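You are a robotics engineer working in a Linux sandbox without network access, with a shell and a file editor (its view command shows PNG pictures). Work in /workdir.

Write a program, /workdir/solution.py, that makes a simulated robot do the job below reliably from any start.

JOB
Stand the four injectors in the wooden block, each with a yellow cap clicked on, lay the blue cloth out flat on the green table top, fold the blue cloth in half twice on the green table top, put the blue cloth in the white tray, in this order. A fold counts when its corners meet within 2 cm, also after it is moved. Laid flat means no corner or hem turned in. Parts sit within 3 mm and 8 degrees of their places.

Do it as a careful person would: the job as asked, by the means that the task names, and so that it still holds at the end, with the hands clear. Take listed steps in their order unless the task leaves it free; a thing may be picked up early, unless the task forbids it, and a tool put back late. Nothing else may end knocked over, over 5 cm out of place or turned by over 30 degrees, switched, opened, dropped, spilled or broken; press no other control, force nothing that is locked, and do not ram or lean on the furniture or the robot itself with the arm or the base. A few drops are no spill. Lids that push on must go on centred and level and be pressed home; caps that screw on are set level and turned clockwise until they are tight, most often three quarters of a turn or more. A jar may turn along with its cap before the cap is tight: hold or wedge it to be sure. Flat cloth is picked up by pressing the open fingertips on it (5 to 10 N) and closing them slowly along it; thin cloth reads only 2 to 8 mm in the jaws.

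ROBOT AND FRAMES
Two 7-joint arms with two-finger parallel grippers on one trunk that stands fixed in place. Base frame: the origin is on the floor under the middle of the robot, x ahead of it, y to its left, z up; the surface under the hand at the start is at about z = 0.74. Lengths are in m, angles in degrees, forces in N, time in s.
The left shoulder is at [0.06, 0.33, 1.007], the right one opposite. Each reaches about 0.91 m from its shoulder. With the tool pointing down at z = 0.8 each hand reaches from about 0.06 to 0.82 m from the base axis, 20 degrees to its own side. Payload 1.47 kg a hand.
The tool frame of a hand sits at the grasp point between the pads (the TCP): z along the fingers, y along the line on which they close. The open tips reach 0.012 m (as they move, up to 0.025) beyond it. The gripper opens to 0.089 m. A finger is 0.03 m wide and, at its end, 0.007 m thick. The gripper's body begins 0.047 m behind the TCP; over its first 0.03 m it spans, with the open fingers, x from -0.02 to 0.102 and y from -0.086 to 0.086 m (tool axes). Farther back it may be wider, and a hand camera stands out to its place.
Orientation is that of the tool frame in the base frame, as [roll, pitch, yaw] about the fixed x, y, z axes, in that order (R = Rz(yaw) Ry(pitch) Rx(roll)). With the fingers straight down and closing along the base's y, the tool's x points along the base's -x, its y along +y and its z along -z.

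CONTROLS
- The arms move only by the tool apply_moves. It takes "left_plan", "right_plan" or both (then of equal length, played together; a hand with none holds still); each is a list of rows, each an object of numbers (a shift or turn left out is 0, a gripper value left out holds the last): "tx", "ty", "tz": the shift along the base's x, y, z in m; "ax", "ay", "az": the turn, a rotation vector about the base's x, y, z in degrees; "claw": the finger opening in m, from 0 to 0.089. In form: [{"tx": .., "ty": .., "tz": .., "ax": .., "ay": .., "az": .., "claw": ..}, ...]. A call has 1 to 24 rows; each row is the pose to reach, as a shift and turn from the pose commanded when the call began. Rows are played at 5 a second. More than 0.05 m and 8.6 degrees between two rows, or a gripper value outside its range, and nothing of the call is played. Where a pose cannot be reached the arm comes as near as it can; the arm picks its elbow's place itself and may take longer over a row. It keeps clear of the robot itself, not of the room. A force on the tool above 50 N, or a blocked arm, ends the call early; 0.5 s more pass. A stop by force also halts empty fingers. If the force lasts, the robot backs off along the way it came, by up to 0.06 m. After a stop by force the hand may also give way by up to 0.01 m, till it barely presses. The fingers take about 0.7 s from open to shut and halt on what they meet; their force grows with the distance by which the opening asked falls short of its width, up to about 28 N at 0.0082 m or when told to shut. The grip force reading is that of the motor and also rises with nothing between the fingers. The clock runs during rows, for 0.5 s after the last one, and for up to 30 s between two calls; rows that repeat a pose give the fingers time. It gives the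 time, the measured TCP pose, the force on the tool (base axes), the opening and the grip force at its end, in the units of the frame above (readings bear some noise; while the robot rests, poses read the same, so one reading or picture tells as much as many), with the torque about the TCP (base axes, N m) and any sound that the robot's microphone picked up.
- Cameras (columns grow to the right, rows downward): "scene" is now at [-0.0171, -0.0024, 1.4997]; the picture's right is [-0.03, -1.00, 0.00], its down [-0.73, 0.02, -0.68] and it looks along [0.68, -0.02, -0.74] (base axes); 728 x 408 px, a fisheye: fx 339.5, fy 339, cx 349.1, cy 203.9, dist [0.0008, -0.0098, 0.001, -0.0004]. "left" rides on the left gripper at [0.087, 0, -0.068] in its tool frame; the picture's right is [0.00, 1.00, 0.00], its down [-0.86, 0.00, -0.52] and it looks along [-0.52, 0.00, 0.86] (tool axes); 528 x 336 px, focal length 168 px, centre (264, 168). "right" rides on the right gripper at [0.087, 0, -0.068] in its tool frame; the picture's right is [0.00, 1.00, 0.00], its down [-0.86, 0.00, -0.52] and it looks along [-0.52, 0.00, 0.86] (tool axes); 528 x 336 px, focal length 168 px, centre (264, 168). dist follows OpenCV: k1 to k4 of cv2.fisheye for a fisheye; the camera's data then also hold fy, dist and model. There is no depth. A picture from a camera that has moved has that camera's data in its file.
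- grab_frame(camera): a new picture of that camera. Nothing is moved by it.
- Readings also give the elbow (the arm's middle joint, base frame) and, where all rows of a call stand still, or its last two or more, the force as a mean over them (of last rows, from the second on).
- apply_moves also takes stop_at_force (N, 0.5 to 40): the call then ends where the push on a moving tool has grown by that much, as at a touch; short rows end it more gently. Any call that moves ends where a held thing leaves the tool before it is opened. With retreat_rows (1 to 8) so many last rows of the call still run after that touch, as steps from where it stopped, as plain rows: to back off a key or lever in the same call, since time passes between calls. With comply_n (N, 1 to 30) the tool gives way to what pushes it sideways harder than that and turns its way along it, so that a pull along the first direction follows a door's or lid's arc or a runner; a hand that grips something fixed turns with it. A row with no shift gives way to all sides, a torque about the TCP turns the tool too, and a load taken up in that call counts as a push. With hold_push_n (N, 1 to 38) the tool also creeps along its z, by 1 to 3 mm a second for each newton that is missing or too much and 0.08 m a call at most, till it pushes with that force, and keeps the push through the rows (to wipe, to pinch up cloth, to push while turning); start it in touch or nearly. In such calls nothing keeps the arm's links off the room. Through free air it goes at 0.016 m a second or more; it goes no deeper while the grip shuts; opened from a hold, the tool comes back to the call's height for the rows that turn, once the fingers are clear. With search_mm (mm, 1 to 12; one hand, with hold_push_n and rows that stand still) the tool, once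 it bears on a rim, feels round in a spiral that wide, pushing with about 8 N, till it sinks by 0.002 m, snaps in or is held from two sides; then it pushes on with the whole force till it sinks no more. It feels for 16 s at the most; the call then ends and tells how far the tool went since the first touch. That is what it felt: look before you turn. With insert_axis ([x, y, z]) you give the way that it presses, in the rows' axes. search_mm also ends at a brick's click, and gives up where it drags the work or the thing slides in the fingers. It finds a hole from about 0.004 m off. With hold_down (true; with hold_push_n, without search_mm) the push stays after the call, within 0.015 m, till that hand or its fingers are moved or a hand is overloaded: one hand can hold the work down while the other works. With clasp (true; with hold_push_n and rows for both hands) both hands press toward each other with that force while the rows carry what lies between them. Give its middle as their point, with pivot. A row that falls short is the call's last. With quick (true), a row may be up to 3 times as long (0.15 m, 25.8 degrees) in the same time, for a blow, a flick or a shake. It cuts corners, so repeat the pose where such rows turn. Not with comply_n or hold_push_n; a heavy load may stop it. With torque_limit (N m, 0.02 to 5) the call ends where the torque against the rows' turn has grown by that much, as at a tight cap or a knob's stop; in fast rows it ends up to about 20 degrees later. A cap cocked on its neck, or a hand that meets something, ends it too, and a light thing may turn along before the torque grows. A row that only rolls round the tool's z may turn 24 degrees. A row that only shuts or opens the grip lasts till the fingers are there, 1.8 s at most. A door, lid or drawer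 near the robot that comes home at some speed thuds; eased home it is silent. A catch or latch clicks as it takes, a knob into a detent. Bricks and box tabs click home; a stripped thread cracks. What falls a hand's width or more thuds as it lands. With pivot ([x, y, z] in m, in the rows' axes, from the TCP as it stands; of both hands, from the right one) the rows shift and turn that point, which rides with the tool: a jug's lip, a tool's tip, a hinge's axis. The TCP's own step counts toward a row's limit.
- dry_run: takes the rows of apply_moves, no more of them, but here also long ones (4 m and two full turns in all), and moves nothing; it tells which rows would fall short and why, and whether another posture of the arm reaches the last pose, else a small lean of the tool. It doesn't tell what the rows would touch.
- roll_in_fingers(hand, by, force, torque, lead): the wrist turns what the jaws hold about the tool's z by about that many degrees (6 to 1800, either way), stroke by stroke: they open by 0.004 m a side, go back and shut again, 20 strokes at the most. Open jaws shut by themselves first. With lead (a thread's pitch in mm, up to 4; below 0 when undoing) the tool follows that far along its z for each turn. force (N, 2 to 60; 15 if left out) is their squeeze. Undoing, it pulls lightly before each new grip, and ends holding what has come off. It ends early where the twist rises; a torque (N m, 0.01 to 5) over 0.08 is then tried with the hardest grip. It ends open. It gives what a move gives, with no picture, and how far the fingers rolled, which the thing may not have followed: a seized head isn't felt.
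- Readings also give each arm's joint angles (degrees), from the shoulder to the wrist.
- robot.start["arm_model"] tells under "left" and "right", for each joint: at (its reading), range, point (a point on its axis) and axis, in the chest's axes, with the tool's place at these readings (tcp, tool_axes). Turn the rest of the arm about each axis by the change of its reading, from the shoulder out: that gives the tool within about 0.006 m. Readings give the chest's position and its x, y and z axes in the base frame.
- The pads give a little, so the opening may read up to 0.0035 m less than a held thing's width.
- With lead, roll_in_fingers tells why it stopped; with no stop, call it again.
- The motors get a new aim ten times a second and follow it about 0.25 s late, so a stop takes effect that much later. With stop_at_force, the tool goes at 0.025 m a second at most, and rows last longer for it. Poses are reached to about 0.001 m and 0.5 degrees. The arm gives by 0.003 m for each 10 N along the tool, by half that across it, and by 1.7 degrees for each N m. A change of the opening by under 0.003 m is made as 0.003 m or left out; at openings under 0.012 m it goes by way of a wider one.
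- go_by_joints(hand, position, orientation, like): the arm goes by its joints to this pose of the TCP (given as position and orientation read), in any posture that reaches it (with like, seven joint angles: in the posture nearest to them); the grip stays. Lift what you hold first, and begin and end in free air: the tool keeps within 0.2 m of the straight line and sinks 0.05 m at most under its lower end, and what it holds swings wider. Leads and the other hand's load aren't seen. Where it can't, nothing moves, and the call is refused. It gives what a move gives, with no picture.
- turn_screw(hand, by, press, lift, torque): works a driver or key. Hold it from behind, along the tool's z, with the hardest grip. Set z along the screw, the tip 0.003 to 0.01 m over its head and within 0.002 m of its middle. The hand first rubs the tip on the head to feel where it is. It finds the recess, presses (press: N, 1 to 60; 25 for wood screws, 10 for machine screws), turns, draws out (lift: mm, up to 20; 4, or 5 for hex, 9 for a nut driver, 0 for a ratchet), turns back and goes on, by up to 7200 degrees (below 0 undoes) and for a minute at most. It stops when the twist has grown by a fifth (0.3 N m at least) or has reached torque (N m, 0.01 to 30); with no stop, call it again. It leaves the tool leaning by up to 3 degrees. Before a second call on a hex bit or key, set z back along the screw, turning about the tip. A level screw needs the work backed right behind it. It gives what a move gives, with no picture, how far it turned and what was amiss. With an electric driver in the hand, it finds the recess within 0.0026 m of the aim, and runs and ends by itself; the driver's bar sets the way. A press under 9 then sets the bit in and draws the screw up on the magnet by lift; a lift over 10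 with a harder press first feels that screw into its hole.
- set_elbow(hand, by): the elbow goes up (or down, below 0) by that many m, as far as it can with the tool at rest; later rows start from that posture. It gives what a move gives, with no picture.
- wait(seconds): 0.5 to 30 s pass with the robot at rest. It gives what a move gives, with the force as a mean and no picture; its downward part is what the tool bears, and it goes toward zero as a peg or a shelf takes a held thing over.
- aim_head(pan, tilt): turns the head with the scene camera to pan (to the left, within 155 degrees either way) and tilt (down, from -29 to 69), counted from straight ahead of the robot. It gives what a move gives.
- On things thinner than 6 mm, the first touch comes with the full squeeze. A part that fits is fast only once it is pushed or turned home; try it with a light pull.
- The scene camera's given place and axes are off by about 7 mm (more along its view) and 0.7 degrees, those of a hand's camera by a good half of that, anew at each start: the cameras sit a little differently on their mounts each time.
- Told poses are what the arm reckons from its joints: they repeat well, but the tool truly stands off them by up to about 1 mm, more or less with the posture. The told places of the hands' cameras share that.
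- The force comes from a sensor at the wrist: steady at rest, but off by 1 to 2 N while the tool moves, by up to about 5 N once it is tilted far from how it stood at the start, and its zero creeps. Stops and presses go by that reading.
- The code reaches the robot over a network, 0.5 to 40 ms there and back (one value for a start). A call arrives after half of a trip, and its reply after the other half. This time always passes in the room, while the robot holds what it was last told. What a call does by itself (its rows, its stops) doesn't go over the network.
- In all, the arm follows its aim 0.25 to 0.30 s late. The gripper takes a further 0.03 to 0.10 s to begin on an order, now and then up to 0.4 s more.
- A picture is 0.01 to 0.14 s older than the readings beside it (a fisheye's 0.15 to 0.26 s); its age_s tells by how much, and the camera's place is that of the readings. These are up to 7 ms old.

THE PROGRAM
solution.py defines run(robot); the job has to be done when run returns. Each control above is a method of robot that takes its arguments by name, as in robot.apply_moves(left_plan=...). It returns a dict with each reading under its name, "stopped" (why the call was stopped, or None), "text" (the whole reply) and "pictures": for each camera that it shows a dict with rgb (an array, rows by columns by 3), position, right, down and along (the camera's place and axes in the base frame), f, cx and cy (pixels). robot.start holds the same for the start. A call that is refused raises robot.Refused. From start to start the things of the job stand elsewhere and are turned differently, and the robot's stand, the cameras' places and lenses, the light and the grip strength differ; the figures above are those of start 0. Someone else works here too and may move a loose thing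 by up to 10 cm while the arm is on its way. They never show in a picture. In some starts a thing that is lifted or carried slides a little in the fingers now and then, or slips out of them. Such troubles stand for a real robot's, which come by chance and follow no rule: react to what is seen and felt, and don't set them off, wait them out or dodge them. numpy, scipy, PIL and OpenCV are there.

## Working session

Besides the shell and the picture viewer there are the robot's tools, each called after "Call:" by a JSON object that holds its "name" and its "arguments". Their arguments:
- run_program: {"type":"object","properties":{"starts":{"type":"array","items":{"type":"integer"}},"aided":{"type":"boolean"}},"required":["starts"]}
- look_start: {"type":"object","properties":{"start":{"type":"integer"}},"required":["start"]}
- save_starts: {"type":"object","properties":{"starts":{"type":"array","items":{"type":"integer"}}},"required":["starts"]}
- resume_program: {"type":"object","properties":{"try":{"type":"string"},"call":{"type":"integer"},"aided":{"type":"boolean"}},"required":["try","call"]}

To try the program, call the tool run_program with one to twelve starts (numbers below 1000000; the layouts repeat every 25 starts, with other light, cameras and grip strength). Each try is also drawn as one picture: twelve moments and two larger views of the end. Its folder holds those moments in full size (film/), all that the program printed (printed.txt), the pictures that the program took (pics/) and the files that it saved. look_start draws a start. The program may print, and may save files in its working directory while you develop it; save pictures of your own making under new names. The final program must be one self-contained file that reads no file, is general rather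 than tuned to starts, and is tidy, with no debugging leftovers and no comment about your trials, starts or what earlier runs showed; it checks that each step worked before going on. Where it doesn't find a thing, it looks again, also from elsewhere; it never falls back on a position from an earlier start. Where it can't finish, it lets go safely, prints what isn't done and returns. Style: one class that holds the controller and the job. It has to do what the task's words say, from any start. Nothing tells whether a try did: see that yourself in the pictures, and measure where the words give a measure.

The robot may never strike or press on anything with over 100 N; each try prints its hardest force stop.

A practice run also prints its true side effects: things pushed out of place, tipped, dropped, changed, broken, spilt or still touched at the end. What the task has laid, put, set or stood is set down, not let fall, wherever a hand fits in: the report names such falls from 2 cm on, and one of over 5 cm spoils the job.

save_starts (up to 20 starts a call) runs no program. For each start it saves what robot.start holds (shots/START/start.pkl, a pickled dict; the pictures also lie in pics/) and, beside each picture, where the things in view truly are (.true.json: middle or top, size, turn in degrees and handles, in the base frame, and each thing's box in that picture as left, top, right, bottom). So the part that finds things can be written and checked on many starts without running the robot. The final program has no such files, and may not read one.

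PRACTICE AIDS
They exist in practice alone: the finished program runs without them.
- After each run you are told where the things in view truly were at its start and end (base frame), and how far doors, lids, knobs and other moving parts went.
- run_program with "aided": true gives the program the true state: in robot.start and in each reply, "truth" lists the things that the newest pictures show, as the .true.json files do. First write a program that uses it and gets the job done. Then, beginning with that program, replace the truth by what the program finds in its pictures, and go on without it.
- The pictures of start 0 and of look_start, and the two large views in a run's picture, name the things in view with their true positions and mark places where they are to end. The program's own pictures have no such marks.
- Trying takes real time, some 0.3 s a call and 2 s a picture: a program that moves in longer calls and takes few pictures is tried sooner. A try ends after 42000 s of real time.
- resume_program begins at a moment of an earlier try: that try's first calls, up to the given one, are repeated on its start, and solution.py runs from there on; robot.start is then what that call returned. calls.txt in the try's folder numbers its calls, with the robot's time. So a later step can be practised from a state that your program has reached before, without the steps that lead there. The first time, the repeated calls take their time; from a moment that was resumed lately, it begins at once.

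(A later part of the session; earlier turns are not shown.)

Call:
{"name": "run_program", "arguments": {"starts": [150,151,152,153,154,156,157,158,159,161,163,164], "aided": true}}

```text
start 150: the program ran to its end; ended at 2172 s after 900 calls; force stops 0; side effects: none; picture: runs/051_start150/film.png
truly, at the start (base frame, m): tested injector middle [0.479, 0.44, 0.765], turned 80.0 degrees; tested injector middle [0.352, 0.429, 0.765], turned 96.0 degrees; tested injector middle [0.52, 0.402, 0.802], turned -90.0 degrees; tested injector middle [0.52, 0.356, 0.802], turned -90.0 degrees; yellow dust cap middle [0.3, 0.455, 0.759], turned 31.0 degrees; yellow dust cap middle [0.314, 0.287, 0.747], turned -14.0 degrees; yellow dust cap middle [0.359, 0.501, 0.759], turned -96.0 degrees; yellow dust cap middle [0.324, 0.373, 0.759], turned 127.0 degrees; blue cloth middle [0.406, -0.185, 0.763], its own corners [[0.502, -0.134, 0.741], [0.456, -0.232, 0.741], [0.359, -0.194, 0.801], [0.428, -0.095, 0.741]], 21% lying open; green table top top [0.62, 0.24, 0.74], turned -90.0 degrees; cloth tray top [0.719, 0.362, 0.744], turned -97.0 degrees; carrying block middle [0.422, 0.425, 0.777], turned -90.0 degrees; injector board middle [0.43, 0.425, 0.77], turned -90.0 degrees; orange t-shirt middle [0.413, 0.705, 0.783], its own corners (two of the hem, then the upper outer ends) [[0.294, 0.705, 0.749], [0.452, 0.721, 0.745], [0.314, 0.589, 0.756], [0.336, 0.786, 0.749]], the middle of its top edge [0.541, 0.634, 0.746], 14% lying open; laundry tray middle [0.42, 0.697, 0.762], turned -90.0 degrees; red peg middle [0.635, -0.105, 0.746], turned -4.0 degrees
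truly, at the end (base frame, m): tested injector middle [0.479, 0.44, 0.765], turned 80.0 degrees; tested injector middle [0.352, 0.429, 0.765], turned 96.0 degrees; tested injector middle [0.52, 0.402, 0.802], turned -90.0 degrees; tested injector middle [0.52, 0.356, 0.802], turned -90.0 degrees; yellow dust cap middle [0.3, 0.455, 0.759], turned 31.0 degrees; yellow dust cap middle [0.314, 0.287, 0.747], turned -14.0 degrees; yellow dust cap middle [0.359, 0.501, 0.759], turned -96.0 degrees; yellow dust cap middle [0.324, 0.373, 0.759], turned 127.0 degrees; blue cloth middle [0.51, 0.086, 0.746], its own corners [[0.581, -0.09, 0.749], [0.338, -0.007, 0.743], [0.443, 0.217, 0.742], [0.501, 0.193, 0.741]], 60% lying open; green table top top [0.62, 0.24, 0.74], turned -90.0 degrees; cloth tray top [0.719, 0.362, 0.744], turned -97.0 degrees; white tray middle [0.719, 0.362, 0.751], turned -97.0 degrees; carrying block middle [0.422, 0.425, 0.777], turned -90.0 degrees; injector board middle [0.43, 0.425, 0.77], turned -90.0 degrees; red peg middle [0.652, -0.103, 0.746], turned -14.0 degrees; yellow peg middle [0.635, -0.155, 0.746], turned 5.0 degrees

start 151: the program ran to its end; ended at 1091 s after 454 calls; force stops 0; side effects: none; picture: runs/051_start151/film.png
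truly, at the start (base frame, m): tested injector middle [0.57, 0.344, 0.802], turned -90.0 degrees; tested injector middle [0.57, 0.298, 0.802], turned -90.0 degrees; tested injector middle [0.57, 0.252, 0.802], turned -90.0 degrees; tested injector middle [0.57, 0.206, 0.802], turned -90.0 degrees; yellow dust cap middle [0.528, 0.278, 0.759], turned -95.0 degrees; yellow dust cap middle [0.524, 0.373, 0.759], turned 161.0 degrees; yellow dust cap middle [0.529, 0.33, 0.759], turned 143.0 degrees; yellow dust cap middle [0.407, 0.355, 0.759], turned 63.0 degrees; blue cloth middle [0.413, -0.366, 0.757], its own corners [[0.519, -0.292, 0.741], [0.479, -0.402, 0.741], [0.343, -0.378, 0.741], [0.331, -0.284, 0.741]], 29% lying open; green table top top [0.67, 0.09, 0.74], turned -90.0 degrees; cloth tray top [0.74, 0.275, 0.744], turned -90.0 degrees; carrying block middle [0.472, 0.275, 0.777], turned -90.0 degrees; injector board middle [0.48, 0.275, 0.77], turned -90.0 degrees; red peg middle [0.685, -0.255, 0.746], turned -4.0 degrees; orange t-shirt middle [0.463, 0.555, 0.783], its own corners (two of the hem, then the upper outer ends) [[0.344, 0.555, 0.749], [0.502, 0.571, 0.745], [0.364, 0.44, 0.756], [0.385, 0.636, 0.749]], the middle of its top edge [0.591, 0.484, 0.746], 14% lying open; yellow peg middle [0.685, -0.305, 0.746], turned 5.0 degrees
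truly, at the end (base frame, m): tested injector middle [0.57, 0.344, 0.802], turned -90.0 degrees; tested injector middle [0.57, 0.298, 0.802], turned -90.0 degrees; tested injector middle [0.57, 0.252, 0.802], turned -90.0 degrees; tested injector middle [0.57, 0.206, 0.802], turned -90.0 degrees; blue cloth middle [0.744, 0.273, 0.748], its own corners [[0.674, 0.19, 0.751], [0.673, 0.201, 0.745], [0.684, 0.185, 0.748], [0.675, 0.189, 0.749]], 26% lying open; green table top top [0.67, 0.09, 0.74], turned -90.0 degrees; cloth tray top [0.74, 0.275, 0.744], turned -90.0 degrees; white tray middle [0.74, 0.275, 0.751], turned -90.0 degrees; carrying block middle [0.472, 0.275, 0.777], turned -90.0 degrees; injector board middle [0.48, 0.275, 0.77], turned -90.0 degrees; folded orange t-shirt middle [0.794, 0.545, 0.769], turned -89.0 degrees; folded orange t-shirt middle [0.811, 0.55, 0.749], turned -91.0 degrees; orange t-shirt middle [0.463, 0.555, 0.783], its own corners (two of the hem, then the upper outer ends) [[0.344, 0.555, 0.749], [0.502, 0.571, 0.745], [0.364, 0.44, 0.756], [0.385, 0.636, 0.749]], the middle of its top edge [0.591, 0.484, 0.746], 14% lying open; laundry tray middle [0.47, 0.547, 0.762], turned -90.0 degrees

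start 152: the program ran to its end; ended at 638 s after 286 calls; force stops 0; side effects: none; picture: runs/051_start152/film.png
truly, at the start (base frame, m): tested injector middle [0.52, 0.394, 0.802], turned -90.0 degrees; tested injector middle [0.48, 0.324, 0.765], turned 97.0 degrees; tested injector middle [0.52, 0.302, 0.802], turned -90.0 degrees; tested injector middle [0.521, 0.179, 0.753], turned -173.0 degrees; yellow dust cap middle [0.368, 0.358, 0.759], turned 149.0 degrees; yellow dust cap middle [0.357, 0.415, 0.759], turned 63.0 degrees; yellow dust cap middle [0.311, 0.294, 0.759], turned 176.0 degrees; yellow dust cap middle [0.323, 0.23, 0.759], turned -57.0 degrees; blue cloth middle [0.406, -0.314, 0.758], its own corners [[0.52, -0.283, 0.758], [0.465, -0.36, 0.741], [0.354, -0.352, 0.741], [0.396, -0.221, 0.742]], 25% lying open; green table top top [0.62, 0.14, 0.74], turned -90.0 degrees; cloth tray top [0.728, 0.295, 0.744], turned -103.0 degrees; carrying block middle [0.422, 0.325, 0.777], turned -90.0 degrees; injector board middle [0.43, 0.325, 0.77], turned -90.0 degrees; orange t-shirt middle [0.413, 0.605, 0.783], its own corners (two of the hem, then the upper outer ends) [[0.294, 0.605, 0.749], [0.452, 0.621, 0.745], [0.314, 0.49, 0.756], [0.335, 0.686, 0.749]], the middle of its top edge [0.541, 0.534, 0.746], 14% lying open; laundry tray middle [0.42, 0.597, 0.762], turned -90.0 degrees; white tray middle [0.728, 0.295, 0.751], turned -103.0 degrees
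truly, at the end (base frame, m): tested injector middle [0.52, 0.394, 0.802], turned -90.0 degrees; tested injector middle [0.48, 0.324, 0.765], turned 97.0 degrees; tested injector middle [0.52, 0.302, 0.802], turned -90.0 degrees; tested injector middle [0.529, 0.178, 0.753], turned -76.0 degrees; blue cloth middle [0.723, 0.294, 0.748], its own corners [[0.626, 0.242, 0.746], [0.636, 0.23, 0.75], [0.636, 0.237, 0.75], [0.627, 0.256, 0.745]], 27% lying open; green table top top [0.62, 0.14, 0.74], turned -90.0 degrees; cloth tray top [0.728, 0.295, 0.744], turned -103.0 degrees; white tray middle [0.728, 0.295, 0.751], turned -103.0 degrees; carrying block middle [0.422, 0.325, 0.777], turned -90.0 degrees; injector board middle [0.43, 0.325, 0.77], turned -90.0 degrees; folded orange t-shirt middle [0.743, 0.592, 0.769], turned -89.0 degrees; folded orange t-shirt middle [0.76, 0.597, 0.749], turned -91.0 degrees; orange t-shirt middle [0.413, 0.605, 0.783], its own corners (two of the hem, then the upper outer ends) [[0.294, 0.605, 0.749], [0.452, 0.621, 0.745], [0.314, 0.49, 0.756], [0.335, 0.686, 0.749]], the middle of its top edge [0.541, 0.534, 0.746], 14% lying open; laundry tray middle [0.42, 0.597, 0.762], turned -90.0 degrees

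start 153: the program ran to its end; ended at 614 s after 274 calls; force stops 0; side effects: none; picture: runs/051_start153/film.png
truly, at the start (base frame, m): tested injector middle [0.525, 0.381, 0.784], turned -92.0 degrees; tested injector middle [0.354, 0.3, 0.765], turned 85.0 degrees; tested injector middle [0.52, 0.252, 0.802], turned -90.0 degrees; tested injector middle [0.478, 0.138, 0.753], turned -114.0 degrees; yellow dust cap middle [0.311, 0.306, 0.759], turned 75.0 degrees; yellow dust cap middle [0.28, 0.247, 0.749], turned 88.0 degrees; yellow dust cap middle [0.285, 0.384, 0.748], turned 47.0 degrees; yellow dust cap middle [0.306, 0.201, 0.759], turned -95.0 degrees; blue cloth middle [0.438, -0.408, 0.759], its own corners [[0.553, -0.39, 0.76], [0.475, -0.46, 0.741], [0.375, -0.437, 0.741], [0.451, -0.324, 0.744]], 23% lying open; green table top top [0.62, 0.09, 0.74], turned -90.0 degrees; cloth tray top [0.695, 0.215, 0.744], turned -92.0 degrees; carrying block middle [0.422, 0.275, 0.777], turned -90.0 degrees; injector board middle [0.43, 0.275, 0.77], turned -90.0 degrees; white tray middle [0.695, 0.215, 0.751], turned -92.0 degrees; orange t-shirt middle [0.412, 0.557, 0.783], its own corners (two of the hem, then the upper outer ends) [[0.294, 0.556, 0.749], [0.451, 0.573, 0.745], [0.315, 0.44, 0.756], [0.335, 0.637, 0.749]], the middle of its top edge [0.541, 0.486, 0.746], 14% lying open; laundry tray middle [0.42, 0.548, 0.762], turned -90.0 degrees
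truly, at the end (base frame, m): tested injector middle [0.354, 0.3, 0.765], turned 85.0 degrees; tested injector middle [0.52, 0.252, 0.802], turned -90.0 degrees; tested injector middle [0.478, 0.14, 0.752], turned -104.0 degrees; yellow dust cap middle [0.311, 0.306, 0.759], turned 75.0 degrees; yellow dust cap middle [0.28, 0.247, 0.749], turned 88.0 degrees; yellow dust cap middle [0.306, 0.201, 0.759], turned -95.0 degrees; blue cloth middle [0.469, -0.089, 0.744], its own corners [[0.37, -0.131, 0.746], [0.373, -0.13, 0.751], [0.372, -0.116, 0.741], [0.37, -0.128, 0.742]], 27% lying open; green table top top [0.62, 0.09, 0.74], turned -90.0 degrees; cloth tray top [0.695, 0.215, 0.744], turned -92.0 degrees; red peg middle [0.635, -0.255, 0.746], turned -4.0 degrees; peg tin middle [0.745, -0.275, 0.755], turned 0.0 degrees; white tray middle [0.695, 0.215, 0.751], turned -92.0 degrees; yellow peg middle [0.635, -0.305, 0.746], turned 5.0 degrees; carrying block middle [0.422, 0.275, 0.777], turned -90.0 degrees; injector board middle [0.43, 0.275, 0.77], turned -90.0 degrees

start 154: the program ran to its end; ended at 614 s after 272 calls; force stops 0; side effects: none; picture: runs/051_start154/film.png
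truly, at the start (base frame, m): tested injector middle [0.623, 0.387, 0.764], turned 27.0 degrees; tested injector middle [0.633, 0.459, 0.764], turned -16.0 degrees; tested injector middle [0.67, 0.352, 0.802], turned -90.0 degrees; tested injector middle [0.67, 0.306, 0.802], turned -90.0 degrees; yellow dust cap middle [0.485, 0.444, 0.759], turned -90.0 degrees; yellow dust cap middle [0.459, 0.243, 0.747], turned 0.0 degrees; yellow dust cap middle [0.487, 0.239, 0.747], turned 27.0 degrees; blue cloth middle [0.543, -0.251, 0.763], its own corners [[0.652, -0.252, 0.753], [0.571, -0.303, 0.741], [0.498, -0.261, 0.741], [0.58, -0.164, 0.742]], 22% lying open; green table top top [0.77, 0.19, 0.74], turned -90.0 degrees; cloth tray top [0.84, 0.375, 0.744], turned -90.0 degrees; carrying block middle [0.572, 0.375, 0.777], turned -90.0 degrees; injector board middle [0.58, 0.375, 0.77], turned -90.0 degrees; orange t-shirt middle [0.563, 0.658, 0.783], its own corners (two of the hem, then the upper outer ends) [[0.444, 0.657, 0.749], [0.601, 0.674, 0.745], [0.465, 0.542, 0.756], [0.485, 0.739, 0.749]], the middle of its top edge [0.692, 0.587, 0.746], 14% lying open
truly, at the end (base frame, m): tested injector middle [0.633, 0.459, 0.764], turned -16.0 degrees; tested injector middle [0.67, 0.352, 0.802], turned -90.0 degrees; tested injector middle [0.67, 0.306, 0.802], turned -90.0 degrees; yellow dust cap middle [0.459, 0.243, 0.747], turned 0.0 degrees; yellow dust cap middle [0.677, 0.482, 0.749], turned 0.0 degrees; yellow dust cap middle [0.487, 0.239, 0.747], turned 27.0 degrees; blue cloth middle [0.833, 0.371, 0.748], its own corners [[0.758, 0.28, 0.75], [0.764, 0.304, 0.751], [0.762, 0.31, 0.752], [0.758, 0.287, 0.745]], 28% lying open; green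 table top top [0.77, 0.19, 0.74], turned -90.0 degrees; cloth tray top [0.84, 0.375, 0.744], turned -90.0 degrees; white tray middle [0.84, 0.375, 0.751], turned -90.0 degrees; carrying block middle [0.572, 0.375, 0.777], turned -90.0 degrees; injector board middle [0.58, 0.375, 0.77], turned -90.0 degrees; folded orange t-shirt middle [0.894, 0.643, 0.769], turned -89.0 degrees; folded orange t-shirt middle [0.911, 0.647, 0.749], turned -92.0 degrees; orange t-shirt middle [0.563, 0.658, 0.783], its own corners (two of the hem, then the upper outer ends) [[0.444, 0.657, 0.749], [0.601, 0.674, 0.745], [0.465, 0.542, 0.756], [0.485, 0.739, 0.749]], the middle of its top edge [0.692, 0.587, 0.746], 14% lying open; laundry tray middle [0.57, 0.649, 0.762], turned -90.0 degrees

start 156: the program ran to its end; ended at 762 s after 336 calls; force stops 0; side effects: none; picture: runs/051_start156/film.png
truly, at the start (base frame, m): tested injector middle [0.283, 0.281, 0.765], turned 1.0 degrees; tested injector middle [0.47, 0.298, 0.802], turned -90.0 degrees; tested injector middle [0.431, 0.302, 0.765], turned -82.0 degrees; tested injector middle [0.29, 0.184, 0.764], turned 123.0 degrees; yellow dust cap middle [0.312, 0.333, 0.759], turned 59.0 degrees; yellow dust cap middle [0.48, 0.165, 0.747], turned -55.0 degrees; yellow dust cap middle [0.237, 0.203, 0.748], turned -90.0 degrees; yellow dust cap middle [0.251, 0.369, 0.759], turned -62.0 degrees; blue cloth middle [0.339, -0.38, 0.757], its own corners [[0.454, -0.371, 0.745], [0.395, -0.428, 0.741], [0.295, -0.393, 0.741], [0.236, -0.297, 0.741]], 29% lying open; green table top top [0.57, 0.09, 0.74], turned -90.0 degrees; cloth tray top [0.658, 0.263, 0.744], turned -88.0 degrees; carrying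 block middle [0.372, 0.275, 0.777], turned -90.0 degrees; injector board middle [0.38, 0.275, 0.77], turned -90.0 degrees; red peg middle [0.585, -0.255, 0.746], turned -4.0 degrees; yellow peg middle [0.585, -0.305, 0.746], turned 5.0 degrees; white tray middle [0.658, 0.263, 0.751], turned -88.0 degrees
truly, at the end (base frame, m): tested injector middle [0.283, 0.281, 0.765], turned 1.0 degrees; tested injector middle [0.47, 0.298, 0.802], turned -90.0 degrees; tested injector middle [0.431, 0.302, 0.765], turned -82.0 degrees; tested injector middle [0.29, 0.184, 0.764], turned 123.0 degrees; yellow dust cap middle [0.48, 0.165, 0.747], turned -55.0 degrees; yellow dust cap middle [0.237, 0.203, 0.748], turned -90.0 degrees; yellow dust cap middle [0.251, 0.369, 0.759], turned -62.0 degrees; blue cloth middle [0.639, 0.261, 0.748], its own corners [[0.553, 0.208, 0.752], [0.558, 0.208, 0.753], [0.546, 0.218, 0.745], [0.549, 0.185, 0.745]], 28% lying open; green table top top [0.57, 0.09, 0.74], turned -90.0 degrees; cloth tray top [0.658, 0.263, 0.744], turned -88.0 degrees; white tray middle [0.658, 0.263, 0.751], turned -88.0 degrees; carrying block middle [0.372, 0.275, 0.777], turned -90.0 degrees; injector board middle [0.38, 0.275, 0.77], turned -90.0 degrees; folded orange t-shirt middle [0.694, 0.542, 0.769], turned -89.0 degrees; folded orange t-shirt middle [0.711, 0.547, 0.749], turned -91.0 degrees; orange t-shirt middle [0.363, 0.555, 0.783], its own corners (two of the hem, then the upper outer ends) [[0.244, 0.555, 0.749], [0.402, 0.571, 0.745], [0.264, 0.439, 0.756], [0.286, 0.636, 0.749]], the middle of its top edge [0.491, 0.484, 0.746], 14% lying open

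start 157: the program ran to its end; ended at 735 s after 324 calls; force stops 0; side effects: none; picture: runs/051_start157/film.png
truly, at the start (base frame, m): tested injector middle [0.526, 0.408, 0.764], turned 25.0 degrees; tested injector middle [0.57, 0.348, 0.802], turned -90.0 degrees; tested injector middle [0.57, 0.302, 0.802], turned -90.0 degrees; tested injector middle [0.57, 0.256, 0.802], turned -90.0 degrees; yellow dust cap middle [0.361, 0.404, 0.759], turned 56.0 degrees; yellow dust cap middle [0.417, 0.417, 0.759], turned -14.0 degrees; yellow dust cap middle [0.423, 0.34, 0.759], turned 6.0 degrees; yellow dust cap middle [0.529, 0.365, 0.759], turned -113.0 degrees; blue cloth middle [0.448, -0.347, 0.76], its own corners [[0.546, -0.312, 0.741], [0.493, -0.415, 0.741], [0.369, -0.354, 0.741], [0.491, -0.298, 0.786]], 24% lying open; green table top top [0.67, 0.14, 0.74], turned -90.0 degrees; cloth tray top [0.778, 0.266, 0.744], turned -104.0 degrees; red peg middle [0.685, -0.205, 0.746], turned -4.0 degrees; carrying block middle [0.472, 0.325, 0.777], turned -90.0 degrees; yellow peg middle [0.685, -0.255, 0.746], turned 5.0 degrees; injector board middle [0.48, 0.325, 0.77], turned -90.0 degrees; peg tin middle [0.795, -0.225, 0.755], turned 0.0 degrees
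truly, at the end (base frame, m): tested injector middle [0.526, 0.408, 0.764], turned 25.0 degrees; tested injector middle [0.57, 0.348, 0.802], turned -90.0 degrees; tested injector middle [0.57, 0.302, 0.802], turned -90.0 degrees; tested injector middle [0.57, 0.256, 0.802], turned -90.0 degrees; yellow dust cap middle [0.361, 0.404, 0.759], turned 56.0 degrees; blue cloth middle [0.777, 0.263, 0.748], its own corners [[0.692, 0.197, 0.745], [0.687, 0.202, 0.748], [0.686, 0.209, 0.75], [0.688, 0.218, 0.745]], 27% lying open; green table top top [0.67, 0.14, 0.74], turned -90.0 degrees; cloth tray top [0.778, 0.266, 0.744], turned -104.0 degrees; white tray middle [0.778, 0.266, 0.751], turned -104.0 degrees; carrying block middle [0.472, 0.325, 0.777], turned -90.0 degrees; injector board middle [0.48, 0.325, 0.77], turned -90.0 degrees; folded orange t-shirt middle [0.793, 0.591, 0.769], turned -89.0 degrees; folded orange t-shirt middle [0.81, 0.596, 0.749], turned -91.0 degrees

start 158: the program ran to its end; ended at 645 s after 282 calls; force stops 0; side effects: none; picture: runs/051_start158/film.png
truly, at the start (base frame, m): tested injector middle [0.498, 0.36, 0.765], turned 11.0 degrees; tested injector middle [0.67, 0.348, 0.802], turned -90.0 degrees; tested injector middle [0.67, 0.302, 0.802], turned -90.0 degrees; tested injector middle [0.67, 0.256, 0.802], turned -90.0 degrees; yellow dust cap middle [0.45, 0.322, 0.759], turned -179.0 degrees; yellow dust cap middle [0.485, 0.238, 0.759], turned 19.0 degrees; yellow dust cap middle [0.436, 0.252, 0.747], turned -178.0 degrees; blue cloth middle [0.559, -0.361, 0.761], its own corners [[0.61, -0.28, 0.741], [0.6, -0.404, 0.741], [0.507, -0.378, 0.741], [0.596, -0.277, 0.748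]], 20% lying open; green table top top [0.77, 0.14, 0.74], turned -90.0 degrees; cloth tray top [0.84, 0.325, 0.744], turned -90.0 degrees; orange t-shirt middle [0.563, 0.605, 0.783], its own corners (two of the hem, then the upper outer ends) [[0.444, 0.605, 0.749], [0.602, 0.621, 0.745], [0.464, 0.489, 0.756], [0.486, 0.686, 0.749]], the middle of its top edge [0.691, 0.534, 0.746], 14% lying open; laundry tray middle [0.57, 0.597, 0.762], turned -90.0 degrees
truly, at the end (base frame, m): tested injector middle [0.498, 0.36, 0.765], turned 11.0 degrees; tested injector middle [0.67, 0.348, 0.802], turned -90.0 degrees; tested injector middle [0.67, 0.302, 0.802], turned -90.0 degrees; tested injector middle [0.67, 0.256, 0.802], turned -90.0 degrees; blue cloth middle [0.832, 0.318, 0.748], its own corners [[0.756, 0.237, 0.749], [0.765, 0.235, 0.75], [0.743, 0.276, 0.758], [0.755, 0.245, 0.745]], 27% lying open; green table top top [0.77, 0.14, 0.74], turned -90.0 degrees; cloth tray top [0.84, 0.325, 0.744], turned -90.0 degrees; white tray middle [0.84, 0.325, 0.751], turned -90.0 degrees; carrying block middle [0.572, 0.325, 0.777], turned -90.0 degrees; injector board middle [0.58, 0.325, 0.77], turned -90.0 degrees; folded orange t-shirt middle [0.894, 0.592, 0.769], turned -89.0 degrees; folded orange t-shirt middle [0.911, 0.597, 0.749], turned -92.0 degrees; orange t-shirt middle [0.563, 0.605, 0.783], its own corners (two of the hem, then the upper outer ends) [[0.444, 0.605, 0.749], [0.602, 0.621, 0.745], [0.464, 0.489, 0.756], [0.486, 0.686, 0.749]], the middle of its top edge [0.691, 0.534, 0.746], 14% lying open; laundry tray middle [0.57, 0.597, 0.762], turned -90.0 degrees

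start 159: the program ran to its end; ended at 811 s after 348 calls; force stops 0; side effects: none; picture: runs/051_start159/film.png
truly, at the start (base frame, m): tested injector middle [0.52, 0.344, 0.802], turned -90.0 degrees; tested injector middle [0.52, 0.298, 0.802], turned -90.0 degrees; tested injector middle [0.52, 0.252, 0.802], turned -90.0 degrees; tested injector middle [0.52, 0.17, 0.785], turned -100.0 degrees; yellow dust cap middle [0.335, 0.344, 0.759], turned -90.0 degrees; yellow dust cap middle [0.477, 0.356, 0.759], turned -26.0 degrees; yellow dust cap middle [0.304, 0.135, 0.747], turned -175.0 degrees; yellow dust cap middle [0.357, 0.18, 0.759], turned 144.0 degrees; blue cloth middle [0.413, -0.423, 0.763], its own corners [[0.505, -0.391, 0.745], [0.453, -0.479, 0.741], [0.362, -0.435, 0.741], [0.448, -0.338, 0.741]], 21% lying open; green table top top [0.62, 0.09, 0.74], turned -90.0 degrees; cloth tray top [0.732, 0.18, 0.744], turned -112.0 degrees; carrying block middle [0.422, 0.275, 0.777], turned -90.0 degrees; injector board middle [0.43, 0.275, 0.77], turned -90.0 degrees; red peg middle [0.635, -0.255, 0.746], turned -4.0 degrees; yellow peg middle [0.635, -0.305, 0.746], turned 5.0 degrees; white tray middle [0.732, 0.18, 0.751], turned -112.0 degrees
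truly, at the end (base frame, m): tested injector middle [0.52, 0.344, 0.802], turned -90.0 degrees; tested injector middle [0.52, 0.298, 0.802], turned -90.0 degrees; tested injector middle [0.52, 0.252, 0.802], turned -90.0 degrees; tested injector middle [0.52, 0.17, 0.785], turned -100.0 degrees; yellow dust cap middle [0.304, 0.135, 0.747], turned -175.0 degrees; yellow dust cap middle [0.357, 0.18, 0.759], turned 144.0 degrees; blue cloth middle [0.736, 0.191, 0.75], its own corners [[0.657, 0.12, 0.746], [0.639, 0.152, 0.745], [0.634, 0.151, 0.746], [0.639, 0.159, 0.745]], 27% lying open; green table top top [0.62, 0.09, 0.74], turned -90.0 degrees; cloth tray top [0.732, 0.18, 0.744], turned -112.0 degrees; white tray middle [0.732, 0.18, 0.751], turned -112.0 degrees; carrying block middle [0.422, 0.275, 0.777], turned -90.0 degrees; injector board middle [0.43, 0.275, 0.77], turned -90.0 degrees; folded orange t-shirt middle [0.743, 0.541, 0.769], turned -89.0 degrees; red peg middle [0.635, -0.255, 0.746], turned -4.0 degrees; folded orange t-shirt middle [0.76, 0.546, 0.749], turned -91.0 degrees

start 161: the program ran to its end; ended at 581 s after 270 calls; force stops 0; side effects: none; picture: runs/051_start161/film.png
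truly, at the start (base frame, m): tested injector middle [0.677, 0.341, 0.752], turned 91.0 degrees; tested injector middle [0.67, 0.248, 0.802], turned -90.0 degrees; tested injector middle [0.67, 0.202, 0.802], turned -90.0 degrees; tested injector middle [0.67, 0.156, 0.802], turned -90.0 degrees; yellow dust cap middle [0.447, 0.177, 0.759], turned 176.0 degrees; yellow dust cap middle [0.49, 0.166, 0.759], turned 89.0 degrees; yellow dust cap middle [0.461, 0.332, 0.748], turned -179.0 degrees; blue cloth middle [0.591, -0.407, 0.761], its own corners [[0.66, -0.324, 0.754], [0.65, -0.444, 0.741], [0.528, -0.422, 0.741], [0.621, -0.36, 0.777]], 20% lying open; green table top top [0.77, 0.04, 0.74], turned -90.0 degrees; cloth tray top [0.87, 0.183, 0.744], turned -102.0 degrees; orange t-shirt middle [0.563, 0.509, 0.783], its own corners (two of the hem, then the upper outer ends) [[0.444, 0.508, 0.749], [0.601, 0.526, 0.745], [0.467, 0.391, 0.757], [0.484, 0.589, 0.749]], the middle of its top edge [0.692, 0.44, 0.746], 14% lying open; laundry tray middle [0.57, 0.501, 0.762], turned -89.0 degrees
truly, at the end (base frame, m): tested injector middle [0.677, 0.341, 0.752], turned 91.0 degrees; tested injector middle [0.67, 0.248, 0.802], turned -90.0 degrees; tested injector middle [0.67, 0.202, 0.802], turned -90.0 degrees; tested injector middle [0.67, 0.156, 0.802], turned -90.0 degrees; blue cloth middle [0.848, 0.186, 0.749], its own corners [[0.775, 0.101, 0.749], [0.784, 0.133, 0.751], [0.772, 0.116, 0.745], [0.777, 0.102, 0.745]], 27% lying open; green table top top [0.77, 0.04, 0.74], turned -90.0 degrees; cloth tray top [0.87, 0.183, 0.744], turned -102.0 degrees; white tray middle [0.87, 0.183, 0.751], turned -102.0 degrees; carrying block middle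 [0.572, 0.225, 0.777], turned -90.0 degrees; injector board middle [0.58, 0.225, 0.77], turned -90.0 degrees; folded orange t-shirt middle [0.893, 0.493, 0.769], turned -89.0 degrees; folded orange t-shirt middle [0.91, 0.496, 0.749], turned -91.0 degrees; orange t-shirt middle [0.563, 0.509, 0.783], its own corners (two of the hem, then the upper outer ends) [[0.444, 0.508, 0.749], [0.601, 0.526, 0.745], [0.467, 0.391, 0.757], [0.484, 0.589, 0.749]], the middle of its top edge [0.692, 0.44, 0.746], 14% lying open; laundry tray middle [0.57, 0.501, 0.762], turned -89.0 degrees

start 163: the program ran to its end; ended at 2020 s after 890 calls; force stops 0; side effects: none; picture: runs/051_start163/film.png
truly, at the start (base frame, m): tested injector middle [0.67, 0.294, 0.802], turned -90.0 degrees; tested injector middle [0.67, 0.248, 0.802], turned -90.0 degrees; tested injector middle [0.67, 0.202, 0.802], turned -90.0 degrees; tested injector middle [0.67, 0.156, 0.802], turned -90.0 degrees; yellow dust cap middle [0.464, 0.317, 0.759], turned 75.0 degrees; yellow dust cap middle [0.458, 0.233, 0.759], turned 136.0 degrees; yellow dust cap middle [0.469, 0.177, 0.759], turned 54.0 degrees; blue cloth middle [0.558, -0.399, 0.757], its own corners [[0.683, -0.403, 0.741], [0.604, -0.473, 0.741], [0.48, -0.414, 0.741], [0.51, -0.272, 0.741]], 37% lying open; green table top top [0.77, 0.04, 0.74], turned -90.0 degrees; cloth tray top [0.871, 0.193, 0.744], turned -87.0 degrees; orange t-shirt middle [0.563, 0.505, 0.783], its own corners (two of the hem, then the upper outer ends) [[0.444, 0.505, 0.749], [0.602, 0.521, 0.745], [0.464, 0.39, 0.756], [0.485, 0.586, 0.749]], the middle of its top edge [0.691, 0.434, 0.746], 14% lying open; laundry tray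 middle [0.57, 0.497, 0.762], turned -90.0 degrees
truly, at the end (base frame, m): tested injector middle [0.67, 0.294, 0.802], turned -90.0 degrees; tested injector middle [0.67, 0.248, 0.802], turned -90.0 degrees; tested injector middle [0.67, 0.202, 0.802], turned -90.0 degrees; tested injector middle [0.67, 0.156, 0.802], turned -90.0 degrees; blue cloth middle [0.873, 0.206, 0.75], its own corners [[0.83, 0.138, 0.746], [0.795, 0.127, 0.747], [0.796, 0.123, 0.748], [0.815, 0.129, 0.745]], 27% lying open; green table top top [0.77, 0.04, 0.74], turned -90.0 degrees; cloth tray top [0.871, 0.193, 0.744], turned -87.0 degrees; white tray middle [0.871, 0.193, 0.751], turned -87.0 degrees; carrying block middle [0.572, 0.225, 0.777], turned -90.0 degrees; injector board middle [0.58, 0.225, 0.77], turned -90.0 degrees; folded orange t-shirt middle [0.893, 0.491, 0.769], turned -89.0 degrees; folded orange t-shirt middle [0.91, 0.496, 0.749], turned -91.0 degrees; orange t-shirt middle [0.563, 0.505, 0.783], its own corners (two of the hem, then the upper outer ends) [[0.444, 0.505, 0.749], [0.602, 0.521, 0.745], [0.464, 0.39, 0.756], [0.485, 0.586, 0.749]], the middle of its top edge [0.691, 0.434, 0.746], 14% lying open; laundry tray middle [0.57, 0.497, 0.762], turned -90.0 degrees

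start 164: the program ran to its end; ended at 763 s after 337 calls; force stops 0; side effects: none; picture: runs/051_start164/film.png
truly, at the start (base frame, m): tested injector middle [0.57, 0.344, 0.802], turned -90.0 degrees; tested injector middle [0.398, 0.389, 0.753], turned -93.0 degrees; tested injector middle [0.539, 0.275, 0.764], turned 29.0 degrees; tested injector middle [0.541, 0.331, 0.764], turned -121.0 degrees; yellow dust cap middle [0.396, 0.32, 0.759], turned -52.0 degrees; yellow dust cap middle [0.352, 0.303, 0.759], turned -93.0 degrees; yellow dust cap middle [0.385, 0.252, 0.759], turned -90.0 degrees; blue cloth middle [0.466, -0.377, 0.759], its own corners [[0.584, -0.356, 0.76], [0.52, -0.441, 0.741], [0.421, -0.38, 0.741], [0.467, -0.29, 0.756]], 25% lying open; green table top top [0.67, 0.09, 0.74], turned -90.0 degrees; cloth tray top [0.77, 0.208, 0.744], turned -103.0 degrees; carrying block middle [0.469, 0.275, 0.777], turned -90.0 degrees; injector board middle [0.48, 0.275, 0.77], turned -90.0 degrees; orange t-shirt middle [0.463, 0.556, 0.783], its own corners (two of the hem, then the upper outer ends) [[0.344, 0.556, 0.749], [0.502, 0.572, 0.745], [0.364, 0.44, 0.756], [0.386, 0.637, 0.749]], the middle of its top edge [0.591, 0.484, 0.746], 14% lying open; red peg middle [0.685, -0.255, 0.746], turned -4.0 degrees; yellow peg middle [0.685, -0.305, 0.746], turned 5.0 degrees; laundry tray middle [0.47, 0.548, 0.762], turned -90.0 degrees
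truly, at the end (base frame, m): tested injector middle [0.57, 0.344, 0.802], turned -90.0 degrees; tested injector middle [0.398, 0.389, 0.753], turned -93.0 degrees; tested injector middle [0.539, 0.275, 0.764], turned 29.0 degrees; tested injector middle [0.541, 0.331, 0.764], turned -121.0 degrees; blue cloth middle [0.763, 0.211, 0.748], its own corners [[0.667, 0.161, 0.754], [0.672, 0.166, 0.745], [0.672, 0.162, 0.746], [0.666, 0.161, 0.749]], 26% lying open; green table top top [0.67, 0.09, 0.74], turned -90.0 degrees; cloth tray top [0.77, 0.208, 0.744], turned -103.0 degrees; white tray middle [0.77, 0.208, 0.751], turned -103.0 degrees; carrying block middle [0.469, 0.275, 0.777], turned -90.0 degrees; injector board middle [0.48, 0.275, 0.77], turned -90.0 degrees; folded orange t-shirt middle [0.793, 0.541, 0.769], turned -89.0 degrees; folded orange t-shirt middle [0.81, 0.546, 0.749], turned -91.0 degrees
```

```bash
cd /workdir; ./f3.sh 051; cat km.sh
```

```text
150     if s.n>s.limit: raise RuntimeError('call limit') RuntimeError: call limit
151 F1 #409 m4 -2,-3 0,-1 F2 r 18 -24 0.05 r59,l43 m6 | #439 2,15 3,-11 -2,-2 -3,-2 z5 S26
     R 0 0 0 w0.0032 shut S25 side S26 tray -79 -91 99 89 | #454 -3,9 7,-6 -1,-2 -2,-1 z6 S20
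152 F1 #241 m6 0,-1 0,2 F2 r 18 -12 0.05 r44,l39 m15 | #271 -5,20 -4,2 5,-15 4,-8 z2 S38
     R 12 0 0 w0.0032 shut S38 side S36 tray -88 -85 84 84 | #286 -4,14 -5,0 4,-11 4,-4 z5 S28
153 F1 #227 m4 2,0 1,2 F2 r 18 -24 0.05 r43,l43 m6 | #256 1,10 -1,-1 -1,-4 1,-3 z10 S17
     R 0 0 0 w0.0 shut S17 side S17 tray -202 -409 -112 -236 | #274 0,10 -1,-1 -1,-4 1,-3 z10 S17
154 F1 #228 m5 1,-1 0,1 F2 r 11 -12 -0.05 r43,l71 m10 | #257 1,12 0,1 0,-8 -1,-5 z5 S20
     R 24 6 0 w0.002 shut S20 side S28 tray -86 -95 80 81 | #272 -2,-8 -2,-15 3,8 1,14 z7 S30
156 F1 #247 m4 1,-2 0,3 F2 r 18 -24 0.05 r53,l123 F1 #294 m8 0,-2 0,1 F2 r 18 -24 0.05 r35,l48 m12 | #322 -1,18 -4,-15 0,1 5,-3 z8 S34
     R 0 0 0 w0.002 shut S33 side S33 tray -111 -93 78 102 | #336 -5,13 -2,-19 1,3 6,3 z8 S33
157 F1 #277 m6 -1,-4 1,-1 F2 r 18 -12 0 r40,l40 m7 | #307 0,16 4,-11 -2,-4 -2,-1 z3 S27
     R 20 0 0 w0.0024 shut S28 side S27 tray -79 -86 87 85 | #324 0,11 3,-9 -1,-4 -2,2 z5 S21
158 F1 #240 m6 2,-3 -1,0 F2 r 11 -12 -0.05 r44,l48 m7 | #268 -1,9 -2,0 3,-4 0,-3 z12 S18
     R 24 0 0 w0.002 shut S18 side S43 tray -99 -92 75 84 | #282 0,-3 1,-11 10,-13 -11,27 z13 S47
159 F1 #305 m12 -3,-6 -2,-6 F2 r 18 -24 0.05 r40,l48 m22 | #333 -2,19 13,-23 -3,1 -8,1 z0 S46
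     R 16 0 0 w0.0029 shut S46 side S47 tray -82 -82 93 101 | #348 -3,13 14,-25 -3,6 -8,5 z1 S43
161 F1 #223 m5 1,-1 1,5 F2 r 11 -24 0 r44,l48 m4 | #254 2,9 1,-4 -3,-2 0,-1 z7 S14
     R 20 20 0 w0.0024 shut S14 side S35 tray -108 -100 74 93 | #270 -5,3 0,-11 -2,-12 7,20 z6 S33
163 F1 #843 m16 -1,28 1,-4 F2 r 11 -24 0 r35,l73 m34 | #874 4,-1 23,2 -12,-2 -15,1 z3 S38
     R 36 0 0 w0.0033 shut S37 side S36 tray -79 -68 99 96 | #890 6,0 21,8 -14,-2 -13,-6 z3 S37
164 F1 #293 m7 1,1 1,0 F2 r 18 -24 0 r64,l43 m7 | #322 4,8 2,-1 -3,-3 -3,-2 z8 S15
     R 16 0 0 w0.0032 shut S16 side S14 tray -93 -87 83 94 | #337 2,3 2,0 -3,-1 -2,-1 z9 S11
#!/bin/bash
# km.sh scale RUN... : montage of corner close-ups, one row per run
python3 - "$@" <<'PY'
import sys,glob,cv2,numpy as np
sc=float(sys.argv[1]); ims=[]
for r in sys.argv[2:]:
  for f in sorted(glob.glob('/workdir/runs/%s*/k0*.png'%r)):
    i=cv2.resize(cv2.imread(f),None,fx=sc,fy=sc,interpolation=cv2.INTER_AREA); cv2.putText(i,f.split('start')[1].replace('/k0',':')[:-4],(2,10),0,0.35,(0,255,255),1); ims.append(i)
cols=min(len(ims),int(1500/ims[0].shape[1]))
while len(ims)%cols: ims.append(ims[0]*0)
cv2.imwrite('/workdir/pics/m.png',np.vstack([np.hstack(ims[i:i+cols]) for i in range(0,len(ims),cols)]))
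PY
```

```bash
cd /workdir; for f in dev/old15.txt dev/old15b.txt dev/old_15_folding.txt dev/old14*.txt; do echo == $f; grep -A1 "def " $f | grep '"""' | cut -c1-170; done; ./km.sh 1.0 051
```

```text
== dev/old15.txt
        """Lift the cloth by the middles of two sides and draw it down doubled, with the crease ahead."""
        """Lift the doubled cloth by its middle and draw it down doubled again; give the place where it was let go."""
        """Take the folded cloth by the crease that stands up at a place, draw it over the tray's rim and lay it in."""
== dev/old15b.txt
        """Lift the cloth by the middles of two sides and draw it down doubled, with the crease ahead."""
        """The poses of two hands that hold a crease back to back, one of them farther away, leaning apart."""
        """Lift the doubled cloth by the middles of its long sides and draw it down doubled again, with the crease to the left."""
        """The pose with the tip of the lower finger just above the table at a spot."""
        """The poses that draw the cloth by its crease over the tray's rim and lay it in, turned and short of the middle by so much."""
        """Take the folded cloth by its crease, draw it over the tray's rim and lay it in."""
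== dev/old_15_folding.txt
        """Lift the cloth by the middles of two sides and draw it down doubled, with the crease ahead."""
        """Draw the ridges of a pinch out of both layers of the doubled cloth."""
        """The poses of two hands that hold a crease back to back, one of them farther away, leaning apart."""
        """How hard it is for the two arms to hold a crease like this, and to keep clear of each other."""
        """Lift the doubled cloth by the middles of its long sides and draw it down doubled again, with the crease to the left."""
        """The pose with the tip of the lower finger just above the table at a spot."""
        """The poses that draw the cloth by its crease over the tray's rim and lay it in, turned and short of the middle by so much."""
        """Take the folded cloth by its crease, draw it over the tray's rim and lay it in."""
== dev/old14.txt
        """The roomiest place near the table's front edge for the cloth to lie flat."""
        """Look at the cloth from above, and from other places if it is not all in view."""
        """The pose with both open fingertips just above the table at a spot, and its strain."""
        """Press the open fingertips on the cloth and close them along it; spots gives each hand its place and yaw."""
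        """The spot for a ridge along the middle of a tip, with the yaw from which its heading turns best to the goal."""
        """Lead the fingertips through their points, with the held tips of the cloth turned to these headings."""
        """Draw the hands apart until the cloth between them is taut; give half their distance."""
        """Let the cloth hang from a hand, then lay it out in a line, so that a corner trails toward the other hand."""
        """Go from corner to corner of the hanging cloth until the hands hold two that lie opposite."""
        """Lay the cloth down folded along its diagonal, and take a corner of the upper half in the right hand."""
        """Let the cloth hang from two neighbouring corners and draw it down onto the table, ahead (1) or back (-1)."""
== dev/old14b.txt
        """The roomiest place near the table's front edge for the cloth to lie flat."""
        """Look at the cloth from above, and from other places if it is not all in view."""
        """The pose with both open fingertips just above the table at a spot, and its strain."""
        """Press the open fingertips on the cloth and close them along it; spots gives each hand its place and yaw."""
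        """Where the shut fingertips are."""
        """The spot for a ridge along the middle of a tip, with the yaw from which its heading turns best to the goal."""
        """Lead the fingertips through their points, the held cloth turned to these headings as far as the wrists allow."""
        """Bring the cloth down well within the table, if a hand still has it, and let go."""
        """Draw the hands apart until the cloth between them is taut; give half their distance."""
        """Let the cloth hang from a hand, then lay it out in a line, so that a corner trails toward the other hand."""
        """Go from corner to corner of the hanging cloth until the hands hold two that lie opposite."""
        """Lay the cloth down folded along its diagonal, and take the corner of the upper half in the right hand."""
        """Pinch the two far (1) or near (-1) corners of the cloth that lies open."""
        """Let the cloth hang from two neighbouring corners and draw it down onto the table, ahead (1) or back (-1)."""
        """Work on the cloth until it lies flat."""
== dev/old14c.txt
        """The roomiest place near the table's front edge for the cloth to lie flat."""
        """Look at the cloth from above, and from other places if it is not all in view."""
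        """The pose with both open fingertips just above the table at a spot, and its strain."""
        """Press the open fingertips on the cloth and close them along it; spots gives each hand its place and yaw."""
        """Where the shut fingertips are."""
        """The spot for a ridge along the middle of a tip, with the yaw from which its heading turns best to the goal."""
        """Lead the fingertips through their points, the held cloth turned to these headings as far as the wrists allow."""
        """Bring the cloth down well within the table, if a hand still has it, and let go."""
        """Draw the hands apart until the cloth between them is taut; give half their distance."""
        """The farthest point on the way from start to end that leaves room for the fingers."""
        """The pose with the shut fingertips just above a spot, broadside to a direction and leaning that way."""
        """Press the shut fingertips on the cloth and draw them along; strokes gives each hand its start and end."""
        """Draw two opposite places of the cloth's rim apart, toward where they belong when it lies flat."""
        """Pinch the two corners at the ends of an edge."""
        """Lead the middle of the edge that the hands hold through these points, turned so far from lying across."""
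        """Let the cloth hang from two corners in front of the table, and draw it on over the edge, which combs it out."""
```

View /workdir/pics/m.png

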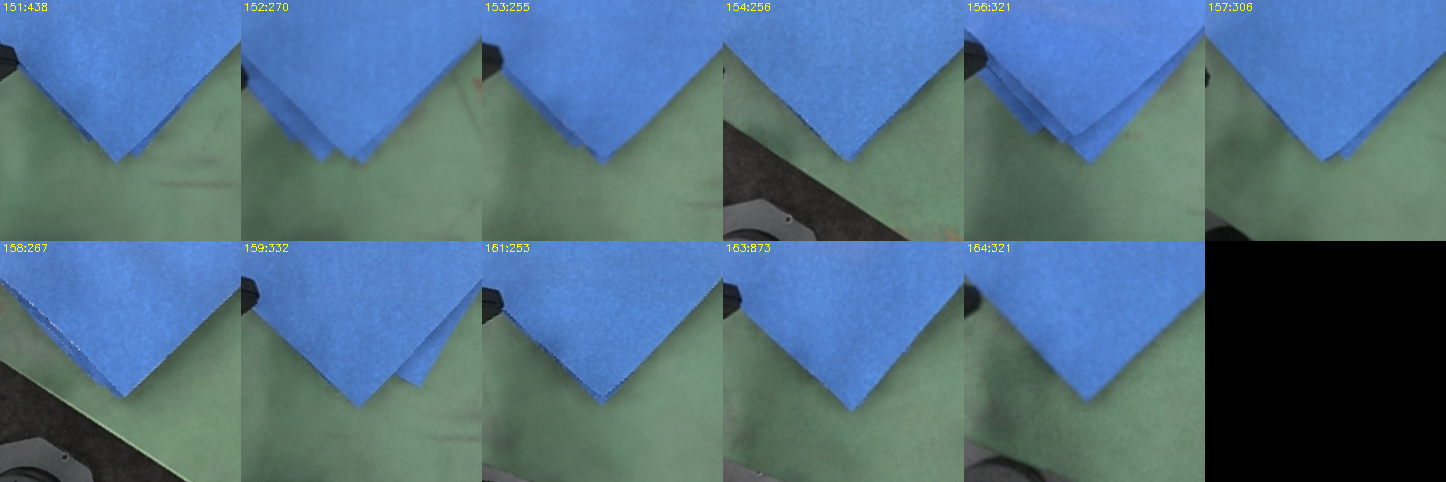

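```bash
cd /workdir
cat dev/e25.py | cut -c1-260; ./fo.sh 051_start150 | cut -c1-700;  ./fo.sh 051_start163 | cut -c1-700
```

```text
FROM={126:200,125:337,132:256,139:243,135:393,128:275,133:328,138:352}
def run(robot):
    j=Dbg(robot); j.load('041_start%d/st%d'%(START,FROM[START])); j.scene.views=[]; L='left'
    try:
        c=j.see_cloth(); K=np.array(j.true('blue cloth')[0]['own_corners']); out=unit(at(K.mean(0)-c.middle,0)); side=np.cross(UP,out)
        K=polar(j,'start',out); j.park('right'); m=K.mean(0); lat=(K-m)@side; tip=at(m+side*(lat.max()+lat.min())/2,0.74)
        j.pinch({L:(tip-out*0.02,bearing(-out))},0.088,8,1,0.02); polar(j,'pinched',out,L); j.facing={L:0}
        j.carry({L:[tip-out*0.05+UP*0.08,tip-out*0.12+UP*0.25]},{L:bearing(-out)}); polar(j,'hang',out,'scene'); j.pic(L)
        t=j.scene.boxes['tray']; way=heading(t.yaw+45); end=at(t.top,0.744)-way*0.09
        j.carry({L:[end+[0.05,-0.12,0.26]]+[end+way*s+UP*h for s,h in ((0.14,0.25),(0.14,0.18))]},{L:t.yaw+45}); polar(j,'touch',-way,'scene'); j.pic(L)
        j.carry({L:[end+way*s+UP*h for s,h in ((0.08,0.14),(0.04,0.08),(0.01,0.03),(0,0.008))]},{L:t.yaw+45},0.02); polar(j,'laid',-way,L)
        j.let_go(L,opening=0.04); K=polar(j,'free',-way,L); closeup(j,K.mean(0),-way,L)
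    except Exception:
        import traceback; print(traceback.format_exc())
150: 21. 30. 46. 49. 55. 60. 62 #173l27,r27 40. 48. 42. 46. 35. 30. 34. 40 #322l27,r39 55. 49. 49. 52. 47. 51. 69 #454l35,r35 64. 71. 70. 71 #534l27,r101 #541r27 61. 69. 66. 68. 71 #634l39,r82 68. 62. 75. 74 #713l31,r74 68. 64. 77 #775l20,r31 68. 76. 76 #841l27,r86 70 #874l35,r35 63 | self.drag({hand: self.spot ~~~~~~~~~^^^^^^^^^^^^^^^^^^^^^^^^^^^^^^^ if s.n>s.limit: raise RuntimeError('call limit') RuntimeError: call limit
163: 37. 74. 70. 78. 82 #146l20,r20 74. 74 #199l35,r35 66. 73 #252l40,r35 67. 68. 69. 72. 69 #357l20,r35 71 #386l29,r40 70. 73 #434l29,r35 70 #467l29,r35 68. 68. 75 !meet !meet. 76 #568l24,r9 #577r35 !meet !meet 82/21. 88/42. 88/36. | #646 0.899 #651 drag ('l', ([-81., 111.]), ([-159., SP420. | #661 0.768 #663 TEXT right hand out of reach, approac SP397. 96/15. 95/20. 97/20. 95/15. | #741 0.942 #746 drag ('l', ([-79., 115.]), ([-159., SP432. | #757 0.772 #759 TEXT right hand out of reach, approac SP393. 96/12. 95/16. 98/22. 95/12 #828l29,r29
 F1 #843 m17 [-1 28] [1 -4] right 11 -24 #851r35,l73 | #870 0.249 mis2 0.034 -83 -135 95 18 SP38
 R s36 t0 w0.0033 | #889 0.276 tray -79 -68 99 96 SP37
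```

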